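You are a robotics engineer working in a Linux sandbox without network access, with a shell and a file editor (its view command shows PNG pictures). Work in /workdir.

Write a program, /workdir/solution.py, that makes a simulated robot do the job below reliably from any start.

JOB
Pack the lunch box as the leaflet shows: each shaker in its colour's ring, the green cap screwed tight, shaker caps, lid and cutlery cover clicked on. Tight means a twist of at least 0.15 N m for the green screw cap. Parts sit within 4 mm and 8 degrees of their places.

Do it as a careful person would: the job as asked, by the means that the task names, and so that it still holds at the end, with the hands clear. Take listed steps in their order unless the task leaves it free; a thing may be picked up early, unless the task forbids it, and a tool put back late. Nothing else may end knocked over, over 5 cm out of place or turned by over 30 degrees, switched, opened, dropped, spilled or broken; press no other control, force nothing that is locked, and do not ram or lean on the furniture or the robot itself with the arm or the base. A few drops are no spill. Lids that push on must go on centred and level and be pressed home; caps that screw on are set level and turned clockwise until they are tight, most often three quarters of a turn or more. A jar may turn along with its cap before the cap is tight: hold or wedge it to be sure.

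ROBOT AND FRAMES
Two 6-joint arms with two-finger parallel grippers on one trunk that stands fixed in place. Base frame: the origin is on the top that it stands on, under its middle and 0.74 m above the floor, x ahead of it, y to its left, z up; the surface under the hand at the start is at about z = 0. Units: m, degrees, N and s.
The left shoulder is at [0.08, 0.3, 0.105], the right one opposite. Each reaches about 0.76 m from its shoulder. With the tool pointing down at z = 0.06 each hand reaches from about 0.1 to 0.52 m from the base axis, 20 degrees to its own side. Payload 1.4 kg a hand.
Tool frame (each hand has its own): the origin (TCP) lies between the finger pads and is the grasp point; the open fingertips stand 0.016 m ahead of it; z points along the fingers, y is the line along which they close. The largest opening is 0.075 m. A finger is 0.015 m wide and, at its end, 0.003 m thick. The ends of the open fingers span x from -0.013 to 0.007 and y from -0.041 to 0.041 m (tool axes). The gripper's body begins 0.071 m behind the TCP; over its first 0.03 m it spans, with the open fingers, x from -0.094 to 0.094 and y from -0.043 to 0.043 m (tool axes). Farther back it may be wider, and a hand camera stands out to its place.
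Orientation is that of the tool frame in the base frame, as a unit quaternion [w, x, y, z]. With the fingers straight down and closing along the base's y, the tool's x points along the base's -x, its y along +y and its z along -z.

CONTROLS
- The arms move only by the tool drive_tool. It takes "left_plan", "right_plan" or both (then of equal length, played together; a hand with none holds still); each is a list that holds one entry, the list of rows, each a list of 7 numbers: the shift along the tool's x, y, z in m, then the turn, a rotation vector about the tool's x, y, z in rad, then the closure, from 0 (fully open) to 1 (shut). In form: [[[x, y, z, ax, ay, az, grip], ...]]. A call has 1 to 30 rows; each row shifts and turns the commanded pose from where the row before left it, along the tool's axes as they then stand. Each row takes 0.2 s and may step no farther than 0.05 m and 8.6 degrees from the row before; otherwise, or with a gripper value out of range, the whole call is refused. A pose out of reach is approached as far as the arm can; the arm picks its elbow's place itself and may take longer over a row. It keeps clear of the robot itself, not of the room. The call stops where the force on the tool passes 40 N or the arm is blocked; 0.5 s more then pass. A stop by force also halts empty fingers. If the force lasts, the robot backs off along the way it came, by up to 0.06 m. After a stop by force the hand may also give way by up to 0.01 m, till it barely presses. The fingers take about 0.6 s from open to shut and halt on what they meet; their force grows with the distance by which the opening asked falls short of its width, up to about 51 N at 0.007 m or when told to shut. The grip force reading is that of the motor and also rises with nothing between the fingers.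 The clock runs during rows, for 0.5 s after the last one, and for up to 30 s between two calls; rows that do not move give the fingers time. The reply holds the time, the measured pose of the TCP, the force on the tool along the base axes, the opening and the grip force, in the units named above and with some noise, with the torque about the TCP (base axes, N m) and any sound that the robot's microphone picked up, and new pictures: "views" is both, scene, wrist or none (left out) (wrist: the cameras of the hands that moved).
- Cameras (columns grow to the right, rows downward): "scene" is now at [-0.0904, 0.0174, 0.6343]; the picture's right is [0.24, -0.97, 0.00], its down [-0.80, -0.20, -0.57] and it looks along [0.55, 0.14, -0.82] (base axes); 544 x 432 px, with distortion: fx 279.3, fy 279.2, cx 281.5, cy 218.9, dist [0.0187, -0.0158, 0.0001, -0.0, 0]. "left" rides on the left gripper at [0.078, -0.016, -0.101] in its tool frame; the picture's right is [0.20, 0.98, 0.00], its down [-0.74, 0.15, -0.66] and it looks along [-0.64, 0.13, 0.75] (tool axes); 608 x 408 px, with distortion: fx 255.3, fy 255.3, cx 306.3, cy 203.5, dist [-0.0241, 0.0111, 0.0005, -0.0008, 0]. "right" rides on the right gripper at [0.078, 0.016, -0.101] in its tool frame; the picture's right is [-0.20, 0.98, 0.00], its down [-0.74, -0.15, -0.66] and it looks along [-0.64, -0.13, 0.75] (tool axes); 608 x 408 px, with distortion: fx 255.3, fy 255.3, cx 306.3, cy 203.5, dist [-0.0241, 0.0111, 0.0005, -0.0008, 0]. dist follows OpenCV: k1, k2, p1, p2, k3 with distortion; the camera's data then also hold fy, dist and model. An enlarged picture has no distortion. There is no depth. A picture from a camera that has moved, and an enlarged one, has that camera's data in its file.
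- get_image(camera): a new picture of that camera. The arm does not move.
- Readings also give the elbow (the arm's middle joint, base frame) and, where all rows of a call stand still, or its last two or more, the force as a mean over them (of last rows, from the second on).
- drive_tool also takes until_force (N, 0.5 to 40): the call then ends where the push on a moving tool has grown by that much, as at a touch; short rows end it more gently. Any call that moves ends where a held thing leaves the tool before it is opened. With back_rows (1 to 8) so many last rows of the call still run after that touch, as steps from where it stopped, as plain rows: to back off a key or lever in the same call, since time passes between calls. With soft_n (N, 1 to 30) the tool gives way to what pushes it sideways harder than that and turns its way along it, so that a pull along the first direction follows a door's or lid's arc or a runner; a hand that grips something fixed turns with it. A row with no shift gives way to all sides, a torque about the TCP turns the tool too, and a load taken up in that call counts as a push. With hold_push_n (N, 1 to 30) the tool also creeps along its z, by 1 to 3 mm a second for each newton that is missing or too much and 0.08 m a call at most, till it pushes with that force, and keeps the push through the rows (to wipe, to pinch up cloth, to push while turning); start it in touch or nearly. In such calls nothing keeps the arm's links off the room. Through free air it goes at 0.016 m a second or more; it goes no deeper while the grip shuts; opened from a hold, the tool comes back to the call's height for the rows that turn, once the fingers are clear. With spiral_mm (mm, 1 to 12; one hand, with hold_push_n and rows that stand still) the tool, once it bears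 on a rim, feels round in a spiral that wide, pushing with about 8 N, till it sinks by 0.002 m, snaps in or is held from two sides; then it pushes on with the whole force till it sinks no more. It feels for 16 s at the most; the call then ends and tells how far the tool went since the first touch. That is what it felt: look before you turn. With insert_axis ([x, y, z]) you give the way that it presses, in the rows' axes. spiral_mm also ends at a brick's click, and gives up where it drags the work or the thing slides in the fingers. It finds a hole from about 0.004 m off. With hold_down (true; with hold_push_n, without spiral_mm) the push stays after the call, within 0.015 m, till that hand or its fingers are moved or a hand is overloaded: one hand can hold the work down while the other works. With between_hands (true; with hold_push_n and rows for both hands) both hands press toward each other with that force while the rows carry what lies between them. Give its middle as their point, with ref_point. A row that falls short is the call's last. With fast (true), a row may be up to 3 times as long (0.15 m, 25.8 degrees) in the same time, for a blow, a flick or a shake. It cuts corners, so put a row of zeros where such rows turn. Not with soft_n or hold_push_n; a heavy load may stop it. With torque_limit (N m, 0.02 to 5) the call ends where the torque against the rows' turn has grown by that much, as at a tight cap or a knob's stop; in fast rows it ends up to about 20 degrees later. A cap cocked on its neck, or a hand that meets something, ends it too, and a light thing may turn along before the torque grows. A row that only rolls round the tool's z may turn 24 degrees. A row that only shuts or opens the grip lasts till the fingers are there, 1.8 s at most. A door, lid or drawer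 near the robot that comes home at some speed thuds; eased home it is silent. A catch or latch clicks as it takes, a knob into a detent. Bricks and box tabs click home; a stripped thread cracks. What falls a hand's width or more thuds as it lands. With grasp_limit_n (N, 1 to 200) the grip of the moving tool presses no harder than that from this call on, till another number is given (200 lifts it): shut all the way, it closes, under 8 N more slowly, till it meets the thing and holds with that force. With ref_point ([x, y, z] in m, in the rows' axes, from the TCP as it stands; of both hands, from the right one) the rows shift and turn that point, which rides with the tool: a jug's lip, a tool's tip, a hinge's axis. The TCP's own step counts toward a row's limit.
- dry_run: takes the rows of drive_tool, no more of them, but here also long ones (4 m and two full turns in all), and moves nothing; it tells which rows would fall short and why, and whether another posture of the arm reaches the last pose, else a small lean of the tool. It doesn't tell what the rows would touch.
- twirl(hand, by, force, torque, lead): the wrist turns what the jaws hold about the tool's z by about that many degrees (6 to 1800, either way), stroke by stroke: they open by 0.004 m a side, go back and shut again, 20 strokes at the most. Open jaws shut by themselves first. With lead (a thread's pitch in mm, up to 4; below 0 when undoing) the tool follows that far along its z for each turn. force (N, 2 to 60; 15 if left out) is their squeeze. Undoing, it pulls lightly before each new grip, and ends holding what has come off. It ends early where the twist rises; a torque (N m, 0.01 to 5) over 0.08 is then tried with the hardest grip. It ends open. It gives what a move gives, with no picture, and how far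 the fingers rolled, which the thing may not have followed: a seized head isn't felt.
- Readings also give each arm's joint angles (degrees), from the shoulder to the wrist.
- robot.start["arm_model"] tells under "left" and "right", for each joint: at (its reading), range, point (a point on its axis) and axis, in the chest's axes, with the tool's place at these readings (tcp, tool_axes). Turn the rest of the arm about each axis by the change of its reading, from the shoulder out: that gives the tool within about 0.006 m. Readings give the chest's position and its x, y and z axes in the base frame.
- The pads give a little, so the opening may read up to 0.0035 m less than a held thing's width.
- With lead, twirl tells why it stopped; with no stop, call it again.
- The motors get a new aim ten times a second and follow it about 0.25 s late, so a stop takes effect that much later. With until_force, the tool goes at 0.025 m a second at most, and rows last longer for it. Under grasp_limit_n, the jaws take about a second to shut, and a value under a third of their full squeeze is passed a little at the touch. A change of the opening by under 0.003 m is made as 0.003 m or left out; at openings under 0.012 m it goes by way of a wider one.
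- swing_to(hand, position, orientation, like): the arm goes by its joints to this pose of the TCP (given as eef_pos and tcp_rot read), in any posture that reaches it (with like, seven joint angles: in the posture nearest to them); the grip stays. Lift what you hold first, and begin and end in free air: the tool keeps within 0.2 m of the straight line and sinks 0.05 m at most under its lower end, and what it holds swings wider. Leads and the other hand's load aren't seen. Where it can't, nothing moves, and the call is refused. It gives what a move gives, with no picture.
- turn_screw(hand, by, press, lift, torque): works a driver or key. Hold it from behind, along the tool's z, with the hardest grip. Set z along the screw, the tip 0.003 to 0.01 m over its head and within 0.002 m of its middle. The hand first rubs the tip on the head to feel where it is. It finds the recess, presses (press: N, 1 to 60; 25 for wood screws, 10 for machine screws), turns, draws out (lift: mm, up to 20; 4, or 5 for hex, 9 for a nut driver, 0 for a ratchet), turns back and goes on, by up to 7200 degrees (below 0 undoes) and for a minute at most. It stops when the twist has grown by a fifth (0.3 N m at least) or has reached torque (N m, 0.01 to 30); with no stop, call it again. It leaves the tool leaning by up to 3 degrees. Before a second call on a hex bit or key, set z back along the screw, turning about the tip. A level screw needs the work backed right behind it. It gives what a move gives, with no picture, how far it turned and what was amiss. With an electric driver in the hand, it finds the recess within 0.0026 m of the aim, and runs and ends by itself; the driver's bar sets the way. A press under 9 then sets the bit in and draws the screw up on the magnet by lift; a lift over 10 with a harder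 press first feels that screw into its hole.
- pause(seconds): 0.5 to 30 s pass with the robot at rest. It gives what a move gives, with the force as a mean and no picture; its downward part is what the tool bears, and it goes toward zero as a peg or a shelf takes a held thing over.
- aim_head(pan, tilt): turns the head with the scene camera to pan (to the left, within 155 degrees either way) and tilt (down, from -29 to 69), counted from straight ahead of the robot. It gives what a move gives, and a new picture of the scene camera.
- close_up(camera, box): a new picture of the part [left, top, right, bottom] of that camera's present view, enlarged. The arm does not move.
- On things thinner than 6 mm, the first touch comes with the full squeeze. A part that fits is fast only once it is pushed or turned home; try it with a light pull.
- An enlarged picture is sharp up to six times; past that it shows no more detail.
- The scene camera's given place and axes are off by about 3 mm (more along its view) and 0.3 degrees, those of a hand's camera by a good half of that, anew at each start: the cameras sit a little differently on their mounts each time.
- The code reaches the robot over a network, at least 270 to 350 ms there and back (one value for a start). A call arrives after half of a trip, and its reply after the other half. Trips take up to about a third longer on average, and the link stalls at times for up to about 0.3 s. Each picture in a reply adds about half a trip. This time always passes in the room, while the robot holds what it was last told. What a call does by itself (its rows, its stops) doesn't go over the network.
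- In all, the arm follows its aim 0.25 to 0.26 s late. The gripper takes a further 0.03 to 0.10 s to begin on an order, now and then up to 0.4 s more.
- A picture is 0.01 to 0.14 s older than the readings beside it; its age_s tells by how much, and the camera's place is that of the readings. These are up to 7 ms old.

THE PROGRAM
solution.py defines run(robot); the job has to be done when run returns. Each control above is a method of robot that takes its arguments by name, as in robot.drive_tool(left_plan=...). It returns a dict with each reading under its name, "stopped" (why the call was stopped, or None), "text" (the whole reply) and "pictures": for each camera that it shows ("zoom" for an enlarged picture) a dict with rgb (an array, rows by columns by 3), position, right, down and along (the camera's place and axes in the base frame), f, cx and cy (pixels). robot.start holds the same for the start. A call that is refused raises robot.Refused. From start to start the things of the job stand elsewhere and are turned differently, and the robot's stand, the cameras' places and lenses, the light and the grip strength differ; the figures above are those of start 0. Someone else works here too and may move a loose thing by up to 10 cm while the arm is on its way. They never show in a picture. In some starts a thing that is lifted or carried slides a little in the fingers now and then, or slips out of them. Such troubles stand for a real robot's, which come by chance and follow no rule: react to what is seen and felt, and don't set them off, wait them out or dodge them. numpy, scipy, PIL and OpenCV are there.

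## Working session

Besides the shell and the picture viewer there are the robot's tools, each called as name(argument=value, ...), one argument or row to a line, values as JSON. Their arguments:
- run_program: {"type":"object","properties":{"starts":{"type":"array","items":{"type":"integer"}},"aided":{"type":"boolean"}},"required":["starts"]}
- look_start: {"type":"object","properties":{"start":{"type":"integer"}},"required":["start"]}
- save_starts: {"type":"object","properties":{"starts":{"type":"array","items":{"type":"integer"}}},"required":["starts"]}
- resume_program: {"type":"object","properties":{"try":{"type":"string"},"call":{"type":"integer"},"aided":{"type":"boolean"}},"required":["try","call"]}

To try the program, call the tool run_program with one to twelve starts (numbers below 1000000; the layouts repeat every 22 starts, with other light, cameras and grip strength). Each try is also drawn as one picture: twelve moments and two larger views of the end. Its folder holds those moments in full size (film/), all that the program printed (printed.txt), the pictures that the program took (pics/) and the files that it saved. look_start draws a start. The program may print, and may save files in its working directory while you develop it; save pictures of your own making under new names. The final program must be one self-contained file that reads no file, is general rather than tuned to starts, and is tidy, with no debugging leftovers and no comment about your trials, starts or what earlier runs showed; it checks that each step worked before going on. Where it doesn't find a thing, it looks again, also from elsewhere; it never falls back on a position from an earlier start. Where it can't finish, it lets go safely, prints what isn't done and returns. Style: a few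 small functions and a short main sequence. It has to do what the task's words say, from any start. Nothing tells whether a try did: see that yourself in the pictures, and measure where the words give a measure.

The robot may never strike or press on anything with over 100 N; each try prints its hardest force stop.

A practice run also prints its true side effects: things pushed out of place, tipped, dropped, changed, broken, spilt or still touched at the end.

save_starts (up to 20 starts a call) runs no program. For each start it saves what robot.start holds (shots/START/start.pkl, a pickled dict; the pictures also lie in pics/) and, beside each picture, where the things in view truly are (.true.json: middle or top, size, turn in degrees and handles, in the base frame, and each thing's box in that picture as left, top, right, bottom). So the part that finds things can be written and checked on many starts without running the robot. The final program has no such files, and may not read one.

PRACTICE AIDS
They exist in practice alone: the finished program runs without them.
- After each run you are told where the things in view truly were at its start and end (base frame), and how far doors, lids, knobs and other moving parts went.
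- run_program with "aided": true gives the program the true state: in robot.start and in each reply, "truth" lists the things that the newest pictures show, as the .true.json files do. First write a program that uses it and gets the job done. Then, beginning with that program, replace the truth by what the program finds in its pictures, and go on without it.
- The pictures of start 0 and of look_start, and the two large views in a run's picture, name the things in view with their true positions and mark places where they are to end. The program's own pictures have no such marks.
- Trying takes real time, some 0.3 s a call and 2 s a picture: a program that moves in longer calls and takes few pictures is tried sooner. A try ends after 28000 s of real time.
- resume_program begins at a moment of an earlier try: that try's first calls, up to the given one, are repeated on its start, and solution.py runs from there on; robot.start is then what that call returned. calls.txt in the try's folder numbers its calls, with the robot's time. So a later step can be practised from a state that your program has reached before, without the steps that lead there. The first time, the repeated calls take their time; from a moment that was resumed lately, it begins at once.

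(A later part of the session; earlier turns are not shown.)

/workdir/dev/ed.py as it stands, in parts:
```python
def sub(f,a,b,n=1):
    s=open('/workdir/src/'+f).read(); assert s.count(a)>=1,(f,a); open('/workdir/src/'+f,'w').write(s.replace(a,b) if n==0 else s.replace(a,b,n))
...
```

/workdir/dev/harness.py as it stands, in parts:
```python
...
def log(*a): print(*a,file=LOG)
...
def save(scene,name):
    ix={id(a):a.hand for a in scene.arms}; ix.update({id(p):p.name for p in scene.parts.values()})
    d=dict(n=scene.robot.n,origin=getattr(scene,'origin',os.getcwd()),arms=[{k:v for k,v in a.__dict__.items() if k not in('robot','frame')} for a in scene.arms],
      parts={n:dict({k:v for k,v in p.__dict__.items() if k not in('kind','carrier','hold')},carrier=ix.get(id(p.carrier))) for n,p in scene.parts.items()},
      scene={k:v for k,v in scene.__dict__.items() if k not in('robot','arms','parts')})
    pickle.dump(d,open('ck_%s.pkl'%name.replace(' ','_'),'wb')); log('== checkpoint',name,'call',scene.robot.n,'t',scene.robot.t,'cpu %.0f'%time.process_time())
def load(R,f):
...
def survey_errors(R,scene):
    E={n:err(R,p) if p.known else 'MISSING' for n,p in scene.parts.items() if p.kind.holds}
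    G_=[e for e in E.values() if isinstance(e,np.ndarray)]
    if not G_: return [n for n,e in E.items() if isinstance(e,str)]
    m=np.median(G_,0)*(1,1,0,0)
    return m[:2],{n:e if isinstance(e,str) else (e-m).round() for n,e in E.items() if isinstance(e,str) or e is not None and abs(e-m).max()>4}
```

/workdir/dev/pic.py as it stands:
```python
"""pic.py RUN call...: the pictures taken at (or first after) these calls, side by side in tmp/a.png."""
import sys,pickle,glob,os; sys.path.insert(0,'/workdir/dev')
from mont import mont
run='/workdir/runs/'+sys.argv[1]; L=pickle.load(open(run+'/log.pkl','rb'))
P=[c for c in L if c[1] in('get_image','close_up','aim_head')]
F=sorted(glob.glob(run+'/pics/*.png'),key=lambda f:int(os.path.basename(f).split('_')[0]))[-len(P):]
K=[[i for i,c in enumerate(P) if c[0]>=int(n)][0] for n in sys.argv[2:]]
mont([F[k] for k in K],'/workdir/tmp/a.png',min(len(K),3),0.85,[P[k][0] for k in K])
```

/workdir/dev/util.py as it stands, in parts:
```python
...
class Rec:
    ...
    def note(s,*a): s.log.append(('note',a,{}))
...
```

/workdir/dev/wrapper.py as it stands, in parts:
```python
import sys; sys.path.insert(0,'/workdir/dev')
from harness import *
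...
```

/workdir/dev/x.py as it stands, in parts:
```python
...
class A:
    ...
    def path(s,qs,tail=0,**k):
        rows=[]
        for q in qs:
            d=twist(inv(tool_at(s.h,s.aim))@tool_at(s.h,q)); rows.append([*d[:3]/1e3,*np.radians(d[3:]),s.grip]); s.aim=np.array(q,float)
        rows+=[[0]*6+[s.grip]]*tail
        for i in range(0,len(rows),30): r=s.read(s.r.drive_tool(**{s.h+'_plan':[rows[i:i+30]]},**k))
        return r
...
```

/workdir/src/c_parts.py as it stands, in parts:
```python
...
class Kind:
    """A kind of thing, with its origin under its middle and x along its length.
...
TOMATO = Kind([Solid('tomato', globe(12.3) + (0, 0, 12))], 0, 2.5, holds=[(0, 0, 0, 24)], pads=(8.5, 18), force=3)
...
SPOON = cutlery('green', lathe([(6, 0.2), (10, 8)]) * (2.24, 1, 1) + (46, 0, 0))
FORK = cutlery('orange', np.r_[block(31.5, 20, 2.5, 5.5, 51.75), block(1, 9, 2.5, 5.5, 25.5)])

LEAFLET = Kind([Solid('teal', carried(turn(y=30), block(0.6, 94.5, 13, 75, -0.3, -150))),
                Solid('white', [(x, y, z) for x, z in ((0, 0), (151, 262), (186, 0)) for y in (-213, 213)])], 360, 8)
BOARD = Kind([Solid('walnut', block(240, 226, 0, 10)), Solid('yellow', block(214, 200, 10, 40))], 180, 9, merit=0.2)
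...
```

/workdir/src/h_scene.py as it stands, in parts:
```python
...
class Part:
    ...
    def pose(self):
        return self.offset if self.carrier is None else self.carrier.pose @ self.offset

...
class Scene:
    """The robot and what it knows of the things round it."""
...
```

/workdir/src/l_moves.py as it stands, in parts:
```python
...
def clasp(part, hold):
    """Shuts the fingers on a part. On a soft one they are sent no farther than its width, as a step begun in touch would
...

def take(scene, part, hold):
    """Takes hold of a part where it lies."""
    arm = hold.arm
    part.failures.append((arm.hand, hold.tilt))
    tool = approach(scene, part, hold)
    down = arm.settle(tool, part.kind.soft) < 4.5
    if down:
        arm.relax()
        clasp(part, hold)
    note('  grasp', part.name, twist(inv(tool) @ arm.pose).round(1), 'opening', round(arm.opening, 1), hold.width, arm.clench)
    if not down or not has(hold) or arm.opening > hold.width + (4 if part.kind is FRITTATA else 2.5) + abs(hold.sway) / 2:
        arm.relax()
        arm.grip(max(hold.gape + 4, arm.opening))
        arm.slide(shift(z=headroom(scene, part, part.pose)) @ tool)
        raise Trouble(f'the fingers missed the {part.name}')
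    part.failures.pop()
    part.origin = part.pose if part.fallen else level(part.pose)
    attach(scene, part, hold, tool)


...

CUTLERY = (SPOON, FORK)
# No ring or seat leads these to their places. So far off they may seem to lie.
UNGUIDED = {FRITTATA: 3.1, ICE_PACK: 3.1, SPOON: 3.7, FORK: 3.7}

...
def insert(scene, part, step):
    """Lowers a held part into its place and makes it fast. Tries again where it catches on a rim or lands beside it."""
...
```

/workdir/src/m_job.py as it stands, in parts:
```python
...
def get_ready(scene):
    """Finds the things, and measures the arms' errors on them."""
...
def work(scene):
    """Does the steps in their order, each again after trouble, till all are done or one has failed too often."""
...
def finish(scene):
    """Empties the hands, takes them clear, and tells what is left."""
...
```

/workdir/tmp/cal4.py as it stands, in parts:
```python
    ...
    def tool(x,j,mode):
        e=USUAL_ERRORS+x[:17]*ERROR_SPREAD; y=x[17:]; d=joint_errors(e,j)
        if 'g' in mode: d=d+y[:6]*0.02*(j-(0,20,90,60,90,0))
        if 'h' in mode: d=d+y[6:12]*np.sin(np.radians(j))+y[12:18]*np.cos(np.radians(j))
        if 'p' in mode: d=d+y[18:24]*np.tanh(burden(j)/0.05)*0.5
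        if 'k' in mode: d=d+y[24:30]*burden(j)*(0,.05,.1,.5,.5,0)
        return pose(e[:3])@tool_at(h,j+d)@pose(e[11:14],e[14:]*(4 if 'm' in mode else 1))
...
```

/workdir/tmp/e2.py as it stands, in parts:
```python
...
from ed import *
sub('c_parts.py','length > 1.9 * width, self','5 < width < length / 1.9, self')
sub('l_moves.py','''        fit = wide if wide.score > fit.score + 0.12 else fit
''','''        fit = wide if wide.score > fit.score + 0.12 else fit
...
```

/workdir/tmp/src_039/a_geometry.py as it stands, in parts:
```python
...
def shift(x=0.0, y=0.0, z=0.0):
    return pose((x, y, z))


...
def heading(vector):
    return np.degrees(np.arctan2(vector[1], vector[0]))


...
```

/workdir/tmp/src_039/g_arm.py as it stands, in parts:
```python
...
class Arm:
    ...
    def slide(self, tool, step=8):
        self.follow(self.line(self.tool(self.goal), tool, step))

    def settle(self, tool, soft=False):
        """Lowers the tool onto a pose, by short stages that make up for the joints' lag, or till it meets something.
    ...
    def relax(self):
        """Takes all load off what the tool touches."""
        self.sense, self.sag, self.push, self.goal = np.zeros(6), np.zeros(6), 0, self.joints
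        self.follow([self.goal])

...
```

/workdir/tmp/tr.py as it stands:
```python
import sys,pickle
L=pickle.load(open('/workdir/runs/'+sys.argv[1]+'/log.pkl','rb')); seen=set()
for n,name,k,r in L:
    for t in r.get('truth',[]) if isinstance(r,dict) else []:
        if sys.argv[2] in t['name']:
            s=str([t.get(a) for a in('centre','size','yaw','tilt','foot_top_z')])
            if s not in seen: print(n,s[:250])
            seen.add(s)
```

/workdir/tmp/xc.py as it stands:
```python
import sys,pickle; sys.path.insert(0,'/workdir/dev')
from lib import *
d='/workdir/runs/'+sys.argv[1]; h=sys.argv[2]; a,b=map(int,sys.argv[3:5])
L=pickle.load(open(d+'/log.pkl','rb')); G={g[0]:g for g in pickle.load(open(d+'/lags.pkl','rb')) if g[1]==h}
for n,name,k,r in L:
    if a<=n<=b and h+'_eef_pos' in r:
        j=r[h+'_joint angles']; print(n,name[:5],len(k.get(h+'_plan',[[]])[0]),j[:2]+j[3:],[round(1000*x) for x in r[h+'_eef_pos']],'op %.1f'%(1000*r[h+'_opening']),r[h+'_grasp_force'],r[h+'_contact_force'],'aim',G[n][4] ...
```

```bash
cd /workdir; sed -n '/--- tomato 2/,/checkpoint tomato 2/p' runs/047_start78/log.txt | cut -c1-160 | head -70; python3 tmp/xc.py 047_start78 left 864 872 | cut -c1-200
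```

```text
--- tomato 2 # 378
plan tomato 2 1.8 ('left', 0.0) None 1.1 0.7
  blur tomato 2 0.56
  locate tomato 2 1.0 53 [ 1.2  1.7 -3.1 -0.   0.  -0. ]
  locate tomato 2 0.92 334 [ 0.9 -1.5  2.   0.   0.  -0. ]
    settle 0 1.2 [-0.4 -1.8  5.2]
  clasp 0 23.0 3.7
  grasp tomato 2 [-0.  -1.7  5.1  0.3  0.1 -0.2] opening 23.0 24 3.7
  blur box 1.34
  in hand tomato 2 0.58 249 [ 0.4  0.7 -0.  -0.  -0.   0. ]
  locate box 0.72 654 [-1.   1.3 -0.4 -0.1 -0.   0.1]
    settle 20 22.4 [  0.5  -0.7 -40.1]
  caught [-0.6 -0.6 40.1  0.5  0.6  0.1]
  blur box 1.34
  in hand tomato 2 0.58 250 [-0.3  0.2 -0.   0.   0.  -0. ]
  locate box 0.75 543 [-0.2 -0.3 -0.1 -0.1 -0.   0. ]
    settle 20 21.4 [  1.3  -1.4 -40.4]
  caught [-1.6 -1.2 40.4  0.3  0.8  0.1]
  blur box 1.34
  in hand tomato 2 0.57 250 [ 0.   0.1  0.   0.   0.  -0. ]
  locate box 0.75 548 [-0.1 -0.1  0.2 -0.   0.   0.1]
    settle 20 22.6 [  1.  -1. -40.]
  caught [-1.2 -0.8 40.   0.5  0.5  0.1]
  blur box 1.34
  in hand tomato 2 0.56 252 [-0.1  0.1  0.   0.   0.  -0. ]
  locate box 0.71 538 [-0.   0.3  0.1 -0.  -0.  -0. ]
    settle 20 21.8 [  1.2  -0.6 -39.7]
  caught [-1.4 -0.4 39.7  0.4  0.7  0.2]

Trouble: the tomato 2 does not go into its place
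--- tomato 2 # 423
  in hand tomato 2 0.55 267 [ 0.4  0.5 -0.  -0.   0.   0. ]
    settle 0 0.8 [-0.7 -0.5 -0.5]
plan tomato 2 3.4 ('left', 12.0) None 2.5 1.5
  blur tomato 2 0.71
  locate tomato 2 1.0 44 [-2.5  1.  -4.4 -0.  -0.   0. ]
  locate tomato 2 0.93 262 [ 0.1 -0.6  0.4 -0.   0.  -0. ]
    settle 0 1.0 [ 1.2 -0.5  3.6]
  clasp 0 25.0 0.0
  clasp 1 23.4 1.5
  clasp 2 23.7 1.1
  clasp 3 24.6 0.0
  clasp 4 23.2 2.5
  grasp tomato 2 [ 1.6 -0.6  3.5 -0.  -0.1  0.1] opening 23.2 24 2.5
  blur box 1.47
  in hand tomato 2 0.99 249 [-0.2  0.4  0.  -0.   0.   0. ]
  locate box 0.85 669 [-0.3 -0.3 -0.2 -0.   0.  -0. ]
    settle 0 3.2 [ 0.8 -0.8 -0.6]
  down [-0.9 -0.8  0.5 -0.2  0.1  0.2] [-0.9 -0.8  0.5]
  blur tomato 2 0.7
  locate box 0.85 640 [-0.1  0.1 -0.1 -0.   0.  -0. ]
  verify tomato 2 0.95 35 [ 0.4 -1.  -0.   0.  -0.  -0. ] [ 0.4 -1. ]
  TRUE [ 23.2 -37.4  -1.   -8. ] tilt 29 top 33
== checkpoint tomato 2 call 472 t 970.5 cpu 36
864 drive 8 [-32.4, 47.9, 52.7, 80.8, 89.4, -108.4] [440, 589, 55] op 27.2 0.0 [3.9, 4.1, 0.2] aim [ -31.9   46.2   53.4   80.4   90.1 -107.7]
866 drive 4 [-32.3, 47.8, 55.2, 78.6, 89.5, -108.5] [440, 588, 45] op 27.2 0.0 [3.9, 3.0, 0.2] aim [ -31.9   46.1   55.9   78.    90.  -109. ]
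867 drive 4 [-32.3, 47.2, 56.9, 76.9, 89.5, -108.6] [441, 588, 42] op 27.2 0.0 [4.3, 2.7, 0.6] aim [ -31.9   45.9   56.8   77.    89.9 -109. ]
868 drive 4 [-32.3, 47.2, 56.9, 76.8, 89.4, -108.6] [441, 588, 42] op 27.2 0.1 [3.2, 2.2, 0.9] aim [ -32.    46.2   57.    76.6   89.8 -108.8]
869 drive 4 [-32.3, 47.2, 57.4, 76.0, 89.4, -108.6] [442, 589, 40] op 27.2 0.0 [3.1, 2.1, 0.4] aim [ -32.    46.1   58.    75.5   89.6 -108.7]
870 drive 4 [-32.3, 47.2, 58.6, 74.9, 89.4, -108.6] [442, 589, 34] op 27.2 0.0 [2.9, 2.5, 0.1] aim [ -32.1   46.1   59.    74.6   89.5 -108.6]
871 drive 4 [-32.4, 47.3, 59.8, 73.9, 89.3, -108.6] [441, 588, 29] op 27.2 0.0 [1.2, 0.5, 0.7] aim [ -32.2   48.8   59.9   73.7   89.4 -108.5]
872 drive 3 [-32.4, 47.3, 59.8, 73.7, 89.3, -108.6] [441, 588, 28] op 27.2 0.1 [-0.1, 0.8, 1.6] aim [ -32.2   49.    59.8   73.7   89.3 -108.4]
```

```bash
cd /workdir; python3 dev/pic.py 047_start78 380 392 393 394 425 440; python3 tmp/xc.py 047_start78 left 381 398 | cut -c1-200; python3 tmp/tr.py 047_start78 dish | head
```

```text
382 drive 30 [23.2, 43.6, 57.6, 80.0, 87.8, -98.6] [494, 155, 66] op 41.3 0.1 [-0.6, -0.1, -1.3] aim [ 24.9  45.5  58.5  78.3  89.9 -97. ]
383 drive 7 [24.3, 43.9, 58.3, 78.5, 89.0, -97.5] [494, 149, 61] op 41.3 0.1 [0.8, -0.2, 1.7] aim [ 24.9  45.5  58.5  78.3  89.9 -97. ]
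385 drive 4 [24.5, 44.7, 59.9, 76.5, 89.5, -97.4] [495, 147, 48] op 41.3 0.1 [-0.1, -0.4, 1.2] aim [ 25.   46.   60.3  76.   90.  -96.9]
386 drive 4 [24.6, 44.7, 60.7, 75.6, 89.5, -97.4] [495, 147, 45] op 41.3 0.1 [0.4, 0.9, 0.9] aim [ 24.9  46.   61.4  75.   89.9 -97.1]
387 drive 4 [24.6, 45.2, 60.9, 75.2, 89.5, -97.4] [495, 147, 40] op 41.3 0.0 [1.1, -0.4, 1.6] aim [ 24.8  46.2  62.2  74.3  89.8 -97.2]
388 drive 4 [24.6, 45.2, 62.1, 74.0, 89.5, -97.4] [495, 147, 35] op 41.3 0.2 [1.0, -0.2, 0.1] aim [ 24.7  46.   63.4  73.   89.6 -97.3]
389 drive 4 [24.6, 45.2, 63.0, 73.0, 89.5, -97.4] [495, 148, 31] op 41.3 0.1 [1.2, -0.2, 1.1] aim [ 24.6  45.8  64.5  72.   89.5 -97.6]
390 drive 4 [24.5, 45.1, 65.1, 71.3, 89.4, -97.4] [494, 148, 22] op 41.3 0.0 [0.9, -0.6, 0.9] aim [ 24.5  45.8  65.2  71.2  89.4 -97.7]
391 drive 3 [24.5, 45.1, 65.0, 71.3, 89.4, -97.4] [494, 149, 22] op 41.3 0.0 [-0.1, 0.2, 0.1] aim [ 24.5  45.1  65.   71.3  89.4 -97.4]
392 drive 3 [24.5, 45.1, 65.0, 71.3, 89.4, -97.4] [494, 149, 22] op 23.0 3.7 [0.5, 0.1, 0.1] aim [ 24.5  45.1  65.   71.3  89.4 -97.4]
393 drive 7 [24.4, 45.2, 58.6, 78.9, 89.4, -97.5] [491, 150, 50] op 23.0 3.7 [-1.5, 0.8, -2.4] aim [ 24.5  43.4  57.6  79.4  89.4 -97.4]
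394 drive 21 [-4.6, -8.6, 124.0, 66.0, 89.6, -55.8] [254, 351, 75] op 23.0 4.1 [-0.6, 0.7, 0.4] aim [ -4.3  -8.  124.5  65.7  90.5 -55.4]
397 drive 8 [-5.4, -8.2, 124.9, 64.8, 89.5, -56.4] [253, 354, 70] op 23.0 3.7 [-0.5, 0.8, -0.2] aim [ -4.7  -7.8 125.5  64.4  90.4 -55.6]
398 drive 6 [-4.7, -8.2, 126.9, 62.6, 90.4, -55.5] [252, 353, 62] op 23.0 4.4 [2.4, -3.1, 22.4] aim [ -4.7  -5.9 130.6  57.4  90.5 -55.6]
903 [[0.332, 0.272, 0.005], [0.165, 0.046, 0.009], 42.0, 0, [0.0, 0.009]]
```

View /workdir/tmp/a.png

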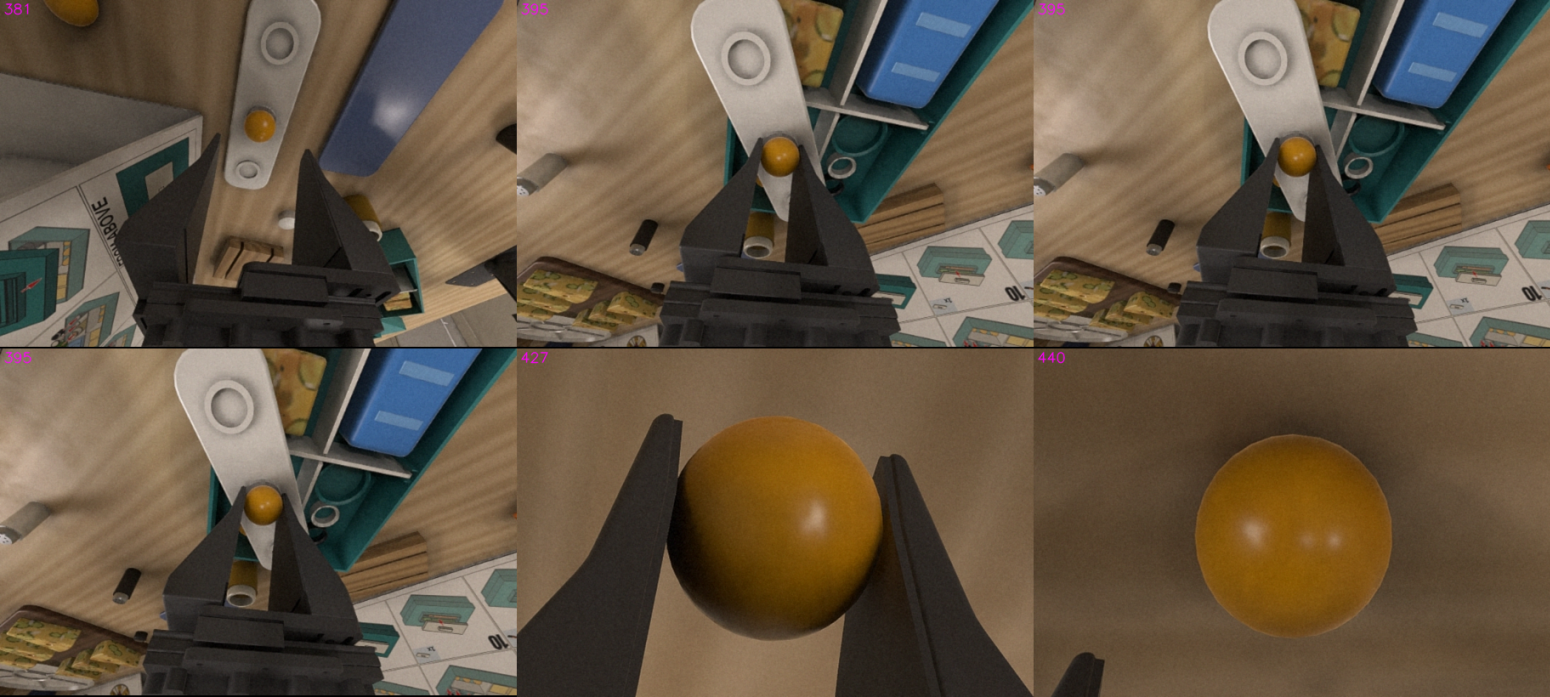

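```bash
cd /workdir; cat > tmp/gd.py <<'E'
import sys,glob,re,numpy as np
out={}
for r in sys.argv[1:]:
  for f in glob.glob('/workdir/runs/%s_*/log.txt'%r):
    tilt=0
    for l in open(f):
        m=re.match(r"plan .*\('\w+', (-?[\d.]+)\)",l)
        if m: tilt=np.radians(float(m[1]))
        m=re.match(r'    settle (\d+) (\S+) \[(.*?)\]',l)
        if m: s=np.array(m[3].split(),float)
        m=re.match(r'  grasp ([a-z ]+?)( \d)? \[(.*?)\]',l)
        if m:
            v=np.array(m[3].split(),float); out.setdefault(m[1],[]).append((v[2]*np.cos(tilt)+v[0]*np.sin(tilt),s[2]*np.cos(tilt)+s[0]*np.sin(tilt),f.split('/')[3]))
for k,v in sorted(out.items()):
    d=np.array([x[0] for x in v]); print(k,len(v),np.percentile(d,[5,50,90,97]).round(1),[(round(float(a),1),round(float(b),1),c[:3]+c[9:]) for a,b,c in sorted(v)[-4:]])
E
python3 tmp/gd.py 042 043 044 046 047; ls runs/047_start78; grep -n -i "side eff" -A3 runs/047_start78/*.txt | head; python3 - <<'E'
import json,glob
for f in sorted(glob.glob('/workdir/shots/12/pics/*.true.json'))[:1]:
    for t in json.load(open(f)) if isinstance(json.load(open(f)),list) else json.load(open(f))['things']:
        if 'tomato' in t['name'] or 'dish' in t['name']: print(t)
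E
```

```text
black cap 49 [-1.3 -0.2  0.4  1.5] [(0.6, 1.3, '043209'), (1.2, -0.2, '046226'), (1.7, 0.5, '046230'), (1.8, 1.7, '043207')]
box 22 [-0.9 -0.1  0.4  0.7] [(0.3, 0.5, '043200'), (0.4, 0.5, '04756'), (0.5, 0.7, '043204'), (1.0, 1.4, '047196')]
cover 54 [-2.8  0.   1.1  1.8] [(1.3, 0.4, '044215'), (1.8, 1.7, '047130'), (1.8, 1.8, '043198'), (2.4, 2.6, '047196')]
fork 47 [-3.4  0.   2.1  2.8] [(2.5, 2.9, '04643'), (2.6, 2.8, '044210'), (3.0, 3.4, '044212'), (5.4, 5.7, '04778')]
frittata 114 [-0.8 -0.   1.4  2.5] [(2.6, 2.7, '04756'), (3.6, 4.5, '04642'), (3.7, 2.6, '043203'), (3.9, 2.9, '044221')]
green cap 43 [-1.1 -0.2  1.6  2.1] [(1.8, 2.1, '047174'), (1.8, 1.0, '047196'), (2.2, 1.9, '043208'), (2.5, 2.2, '047130')]
ice pack 56 [-0.8 -0.2  0.6  0.9] [(0.7, 1.1, '044221'), (0.7, 0.9, '043207'), (1.1, 1.3, '044220'), (1.4, 1.5, '043204')]
lid 44 [-1.  -0.3  0.5  1.5] [(1.0, 1.2, '047130'), (1.3, 0.0, '043202'), (1.5, 1.1, '046224'), (1.8, 2.3, '044212')]
long divider 50 [-1.  -0.3  2.8  4.4] [(4.0, 4.0, '04664'), (4.2, 4.3, '044216'), (4.5, 4.6, '047196'), (5.0, 3.4, '046224')]
pepper shaker 51 [-1.1 -0.2  0.5  1.5] [(0.6, 0.3, '04687'), (1.3, 1.8, '043201'), (1.7, 2.0, '043204'), (2.7, 2.3, '043205')]
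pot 46 [-0.7  0.   0.9  1.8] [(1.0, 1.1, '043198'), (1.7, 2.1, '044216'), (1.8, 1.5, '043208'), (2.4, 2.7, '043204')]
salt shaker 45 [-1.1  0.   1.1  1.5] [(1.3, 0.9, '044221'), (1.4, 1.6, '04643'), (1.5, 1.9, '044215'), (2.3, 0.2, '043199')]
short divider 47 [-0.9 -0.2  1.2  2.2] [(1.5, 1.8, '04765'), (1.5, 1.9, '043199'), (2.6, 3.0, '047109'), (2.8, 3.3, '046224')]
spoon 59 [-11.5  -0.6   2.1   3.7] [(2.8, 3.7, '04642'), (3.6, 2.6, '04765'), (4.1, 2.7, '04643'), (5.1, 2.7, '047130')]
tomato 145 [-2.2  0.1  2.   3.2] [(3.8, 3.8, '04778'), (4.0, 4.8, '046226'), (4.7, 4.5, '04664'), (5.1, 5.2, '04778')]
white cap 53 [-0.8 -0.1  0.6  0.9] [(0.7, 0.9, '044212'), (0.7, 1.2, '04687'), (1.1, 0.5, '047152'), (1.5, 0.2, '043202')]
calls.txt
ck_black_cap.pkl
ck_calibrated.pkl
ck_cover.pkl
ck_fork.pkl
ck_frittata_1.pkl
ck_frittata_2.pkl
ck_green_cap.pkl
ck_ice_pack.pkl
ck_lid.pkl
ck_long_divider.pkl
ck_pepper_shaker.pkl
ck_pot.pkl
ck_salt_shaker.pkl
ck_short_divider.pkl
ck_spoon.pkl
ck_tomato_1.pkl
ck_tomato_2.pkl
ck_tomato_3.pkl
ck_white_cap.pkl
film
film.png
fits
kept.pkl
lags.pkl
log.pkl
log.txt
pics
printed.txt
solution.py
{'name': 'orange tomato', 'centre': [0.364, -0.004, 0.012], 'size': [0.024, 0.024, 0.024], 'yaw': -135.0, 'tilt': 0, 'foot_top_z': [0.0, 0.024]}
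{'name': 'orange tomato', 'centre': [0.612, 0.098, 0.012], 'size': [0.024, 0.024, 0.024], 'yaw': 14.0, 'tilt': 0, 'foot_top_z': [0.0, 0.024], 'box': [102, 225, 126, 245]}
{'name': 'orange tomato', 'centre': [0.493, 0.15, 0.018], 'size': [0.024, 0.024, 0.024], 'yaw': 133.0, 'tilt': 30, 'foot_top_z': [0.0, 0.036], 'box': [122, 156, 153, 182]}
```

```bash
cd /workdir; cat > tmp/e3.py <<'E'
import sys; sys.path.insert(0,'/workdir/dev')
from ed import *
sub('l_moves.py','''def take(scene, part, hold):''','''def reach_down(part, arm, tool):
    """Lowers the open fingers round a part; anew if the joints jerk past the pose and the fingertips could catch what
    lies under the part. Gives whether they got there."""
    for up in (0, 1, 2):
        if up:
            arm.slide(shift(z=16) @ tool)
        short = arm.settle(shift(z=up) @ tool, part.kind.soft) + up
        arm.relax()
        if part.kind not in (TOMATO, *CUTLERY) or arm.pose[2, 3] > tool[2, 3] - 2.6:
            break
        note('  too deep', round(arm.pose[2, 3] - tool[2, 3], 1))
    return short < 4.5


def take(scene, part, hold):''')
sub('l_moves.py','''    down = arm.settle(tool, part.kind.soft) < 4.5
    if down:
        arm.relax()
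        clasp(part, hold)
''','''    if down := reach_down(part, arm, tool):
        clasp(part, hold)
''')
sub('l_moves.py','''CUTLERY = (SPOON, FORK)
''','')
sub('c_parts.py','''
LEAFLET = Kind(''','''CUTLERY = (SPOON, FORK)

LEAFLET = Kind(''')
E
python3 tmp/e3.py; sed -n '/^def take/,/^def fetch/p' src/l_moves.py; cp dev/wrapper.py solution.py
```

```text
def take(scene, part, hold):
    """Takes hold of a part where it lies."""
    arm = hold.arm
    part.failures.append((arm.hand, hold.tilt))
    tool = approach(scene, part, hold)
    if down := reach_down(part, arm, tool):
        clasp(part, hold)
    note('  grasp', part.name, twist(inv(tool) @ arm.pose).round(1), 'opening', round(arm.opening, 1), hold.width, arm.clench)
    if not down or not has(hold) or arm.opening > hold.width + (4 if part.kind is FRITTATA else 2.5) + abs(hold.sway) / 2:
        arm.relax()
        arm.grip(max(hold.gape + 4, arm.opening))
        arm.slide(shift(z=headroom(scene, part, part.pose)) @ tool)
        raise Trouble(f'the fingers missed the {part.name}')
    part.failures.pop()
    part.origin = part.pose if part.fallen else level(part.pose)
    attach(scene, part, hold, tool)


def fetch(scene, part, hold):
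```

```bash
cd /workdir; grep -A4 -e '--- tomato 2' runs/047_start131/log.txt | cut -c1-140 | head; grep -B6 -A3 "fingers missed" runs/047_start130/log.txt runs/047_start196/log.txt runs/047_start152/log.txt | cut -c15-160 | head -50
cat > solution.py <<'E'
import sys; sys.path.insert(0,'/workdir/dev')
from harness import *
@main
def run(R):
    scene=R.scene=Scene(R)
    get_ready(scene); save(scene,'calibrated')
    R.aim_head(pan=heading(scene['box'].pose[:,3]-HEAD)*.6,tilt=55)
    log('survey',survey_errors(R,scene))
    mark=R.mark; once=[]
    def again(scene,step):
        mark(scene,step)
        if step.part=='fork' and not once:
            once.append(1); p=scene[('spoon','fork')[R.n%2]]; log('FORCED repick',p.name)
            scene.done.discard(p.name); p.put(p.pose); p.doubt=4
    R.mark=again
    work(scene); finish(scene)
E
```

```text
--- tomato 2 # 428
plan tomato 2 3.8 ('left', 0.13) None 1.1 1.0
  blur tomato 2 0.61
  locate tomato 2 1.0 59 [9.4 0.4 1.8 0.  0.  0. ]
  locate tomato 2 0.97 334 [ 0.1 -0.8 -0.2  0.  -0.   0. ]
130/log.txt-  blur black cap 0.54
130/log.txt-  locate black cap 0.99 71 [ 1.2  1.  -0.5  0.   0.  -0. ]
130/log.txt-  locate black cap 1.0 384 [ 0.4  0.4 -0.7  0.   0.  -0. ]
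130/log.txt-    settle 0 1.4 [-0.2 -0.4  0.3]
130/log.txt-  grasp black cap [-0.1 -0.4 -0.1  0.  -0.   0. ] opening 0.0 23.8 46.2
130/log.txt-
130/log.txt:Trouble: the fingers missed the black cap
130/log.txt---- black cap # 626
130/log.txt-plan black cap 2.2 ('left', 12.0) None 0.7 2.2
130/log.txt-  blur black cap 0.66

196/log.txt-  locate salt shaker 0.77 128 [-0.3  3.8  0.2  0.  -0.  -0. ]
196/log.txt-  wide salt shaker 0.69 0.68 [-0.5 -0.5  1.2  0.   0.  -0. ]
196/log.txt-  locate salt shaker 0.69 390 [-0.6 -0.4  0.9  0.   0.  -0. ]
196/log.txt-    settle 8 5.0 [  4.4   2.9 -10. ]
196/log.txt-  grasp salt shaker [  4.4   2.9 -10.   -0.2  -0.2  -0.1] opening 44.9 20 0.0
196/log.txt-
196/log.txt:Trouble: the fingers missed the salt shaker
196/log.txt---- salt shaker # 581
196/log.txt-plan salt shaker 22.4 ('left', -24.0) None 18.8 0.1
196/log.txt-  blur salt shaker 0.43

152/log.txt-  blur fork 1.0
152/log.txt-  locate fork 0.86 206 [-2.5 -0.8 -1.5  0.   0.1 -0.2]
152/log.txt-  locate fork 0.91 390 [-1.2 -0.5 -1.  -0.   0.1  0.3]
152/log.txt-    settle 0 1.0 [-3.3 -0.7 -4.2]
152/log.txt-  grasp fork [-3.3 -0.7 -4.2  0.2 -0.8 -0.2] opening 27.7 10 0.0
152/log.txt-
152/log.txt:Trouble: the fingers missed the fork
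152/log.txt---- fork # 874
152/log.txt-plan fork 23.7 ('left', 35.0) None 5.5 18.2
152/log.txt-  blur fork 1.17
```

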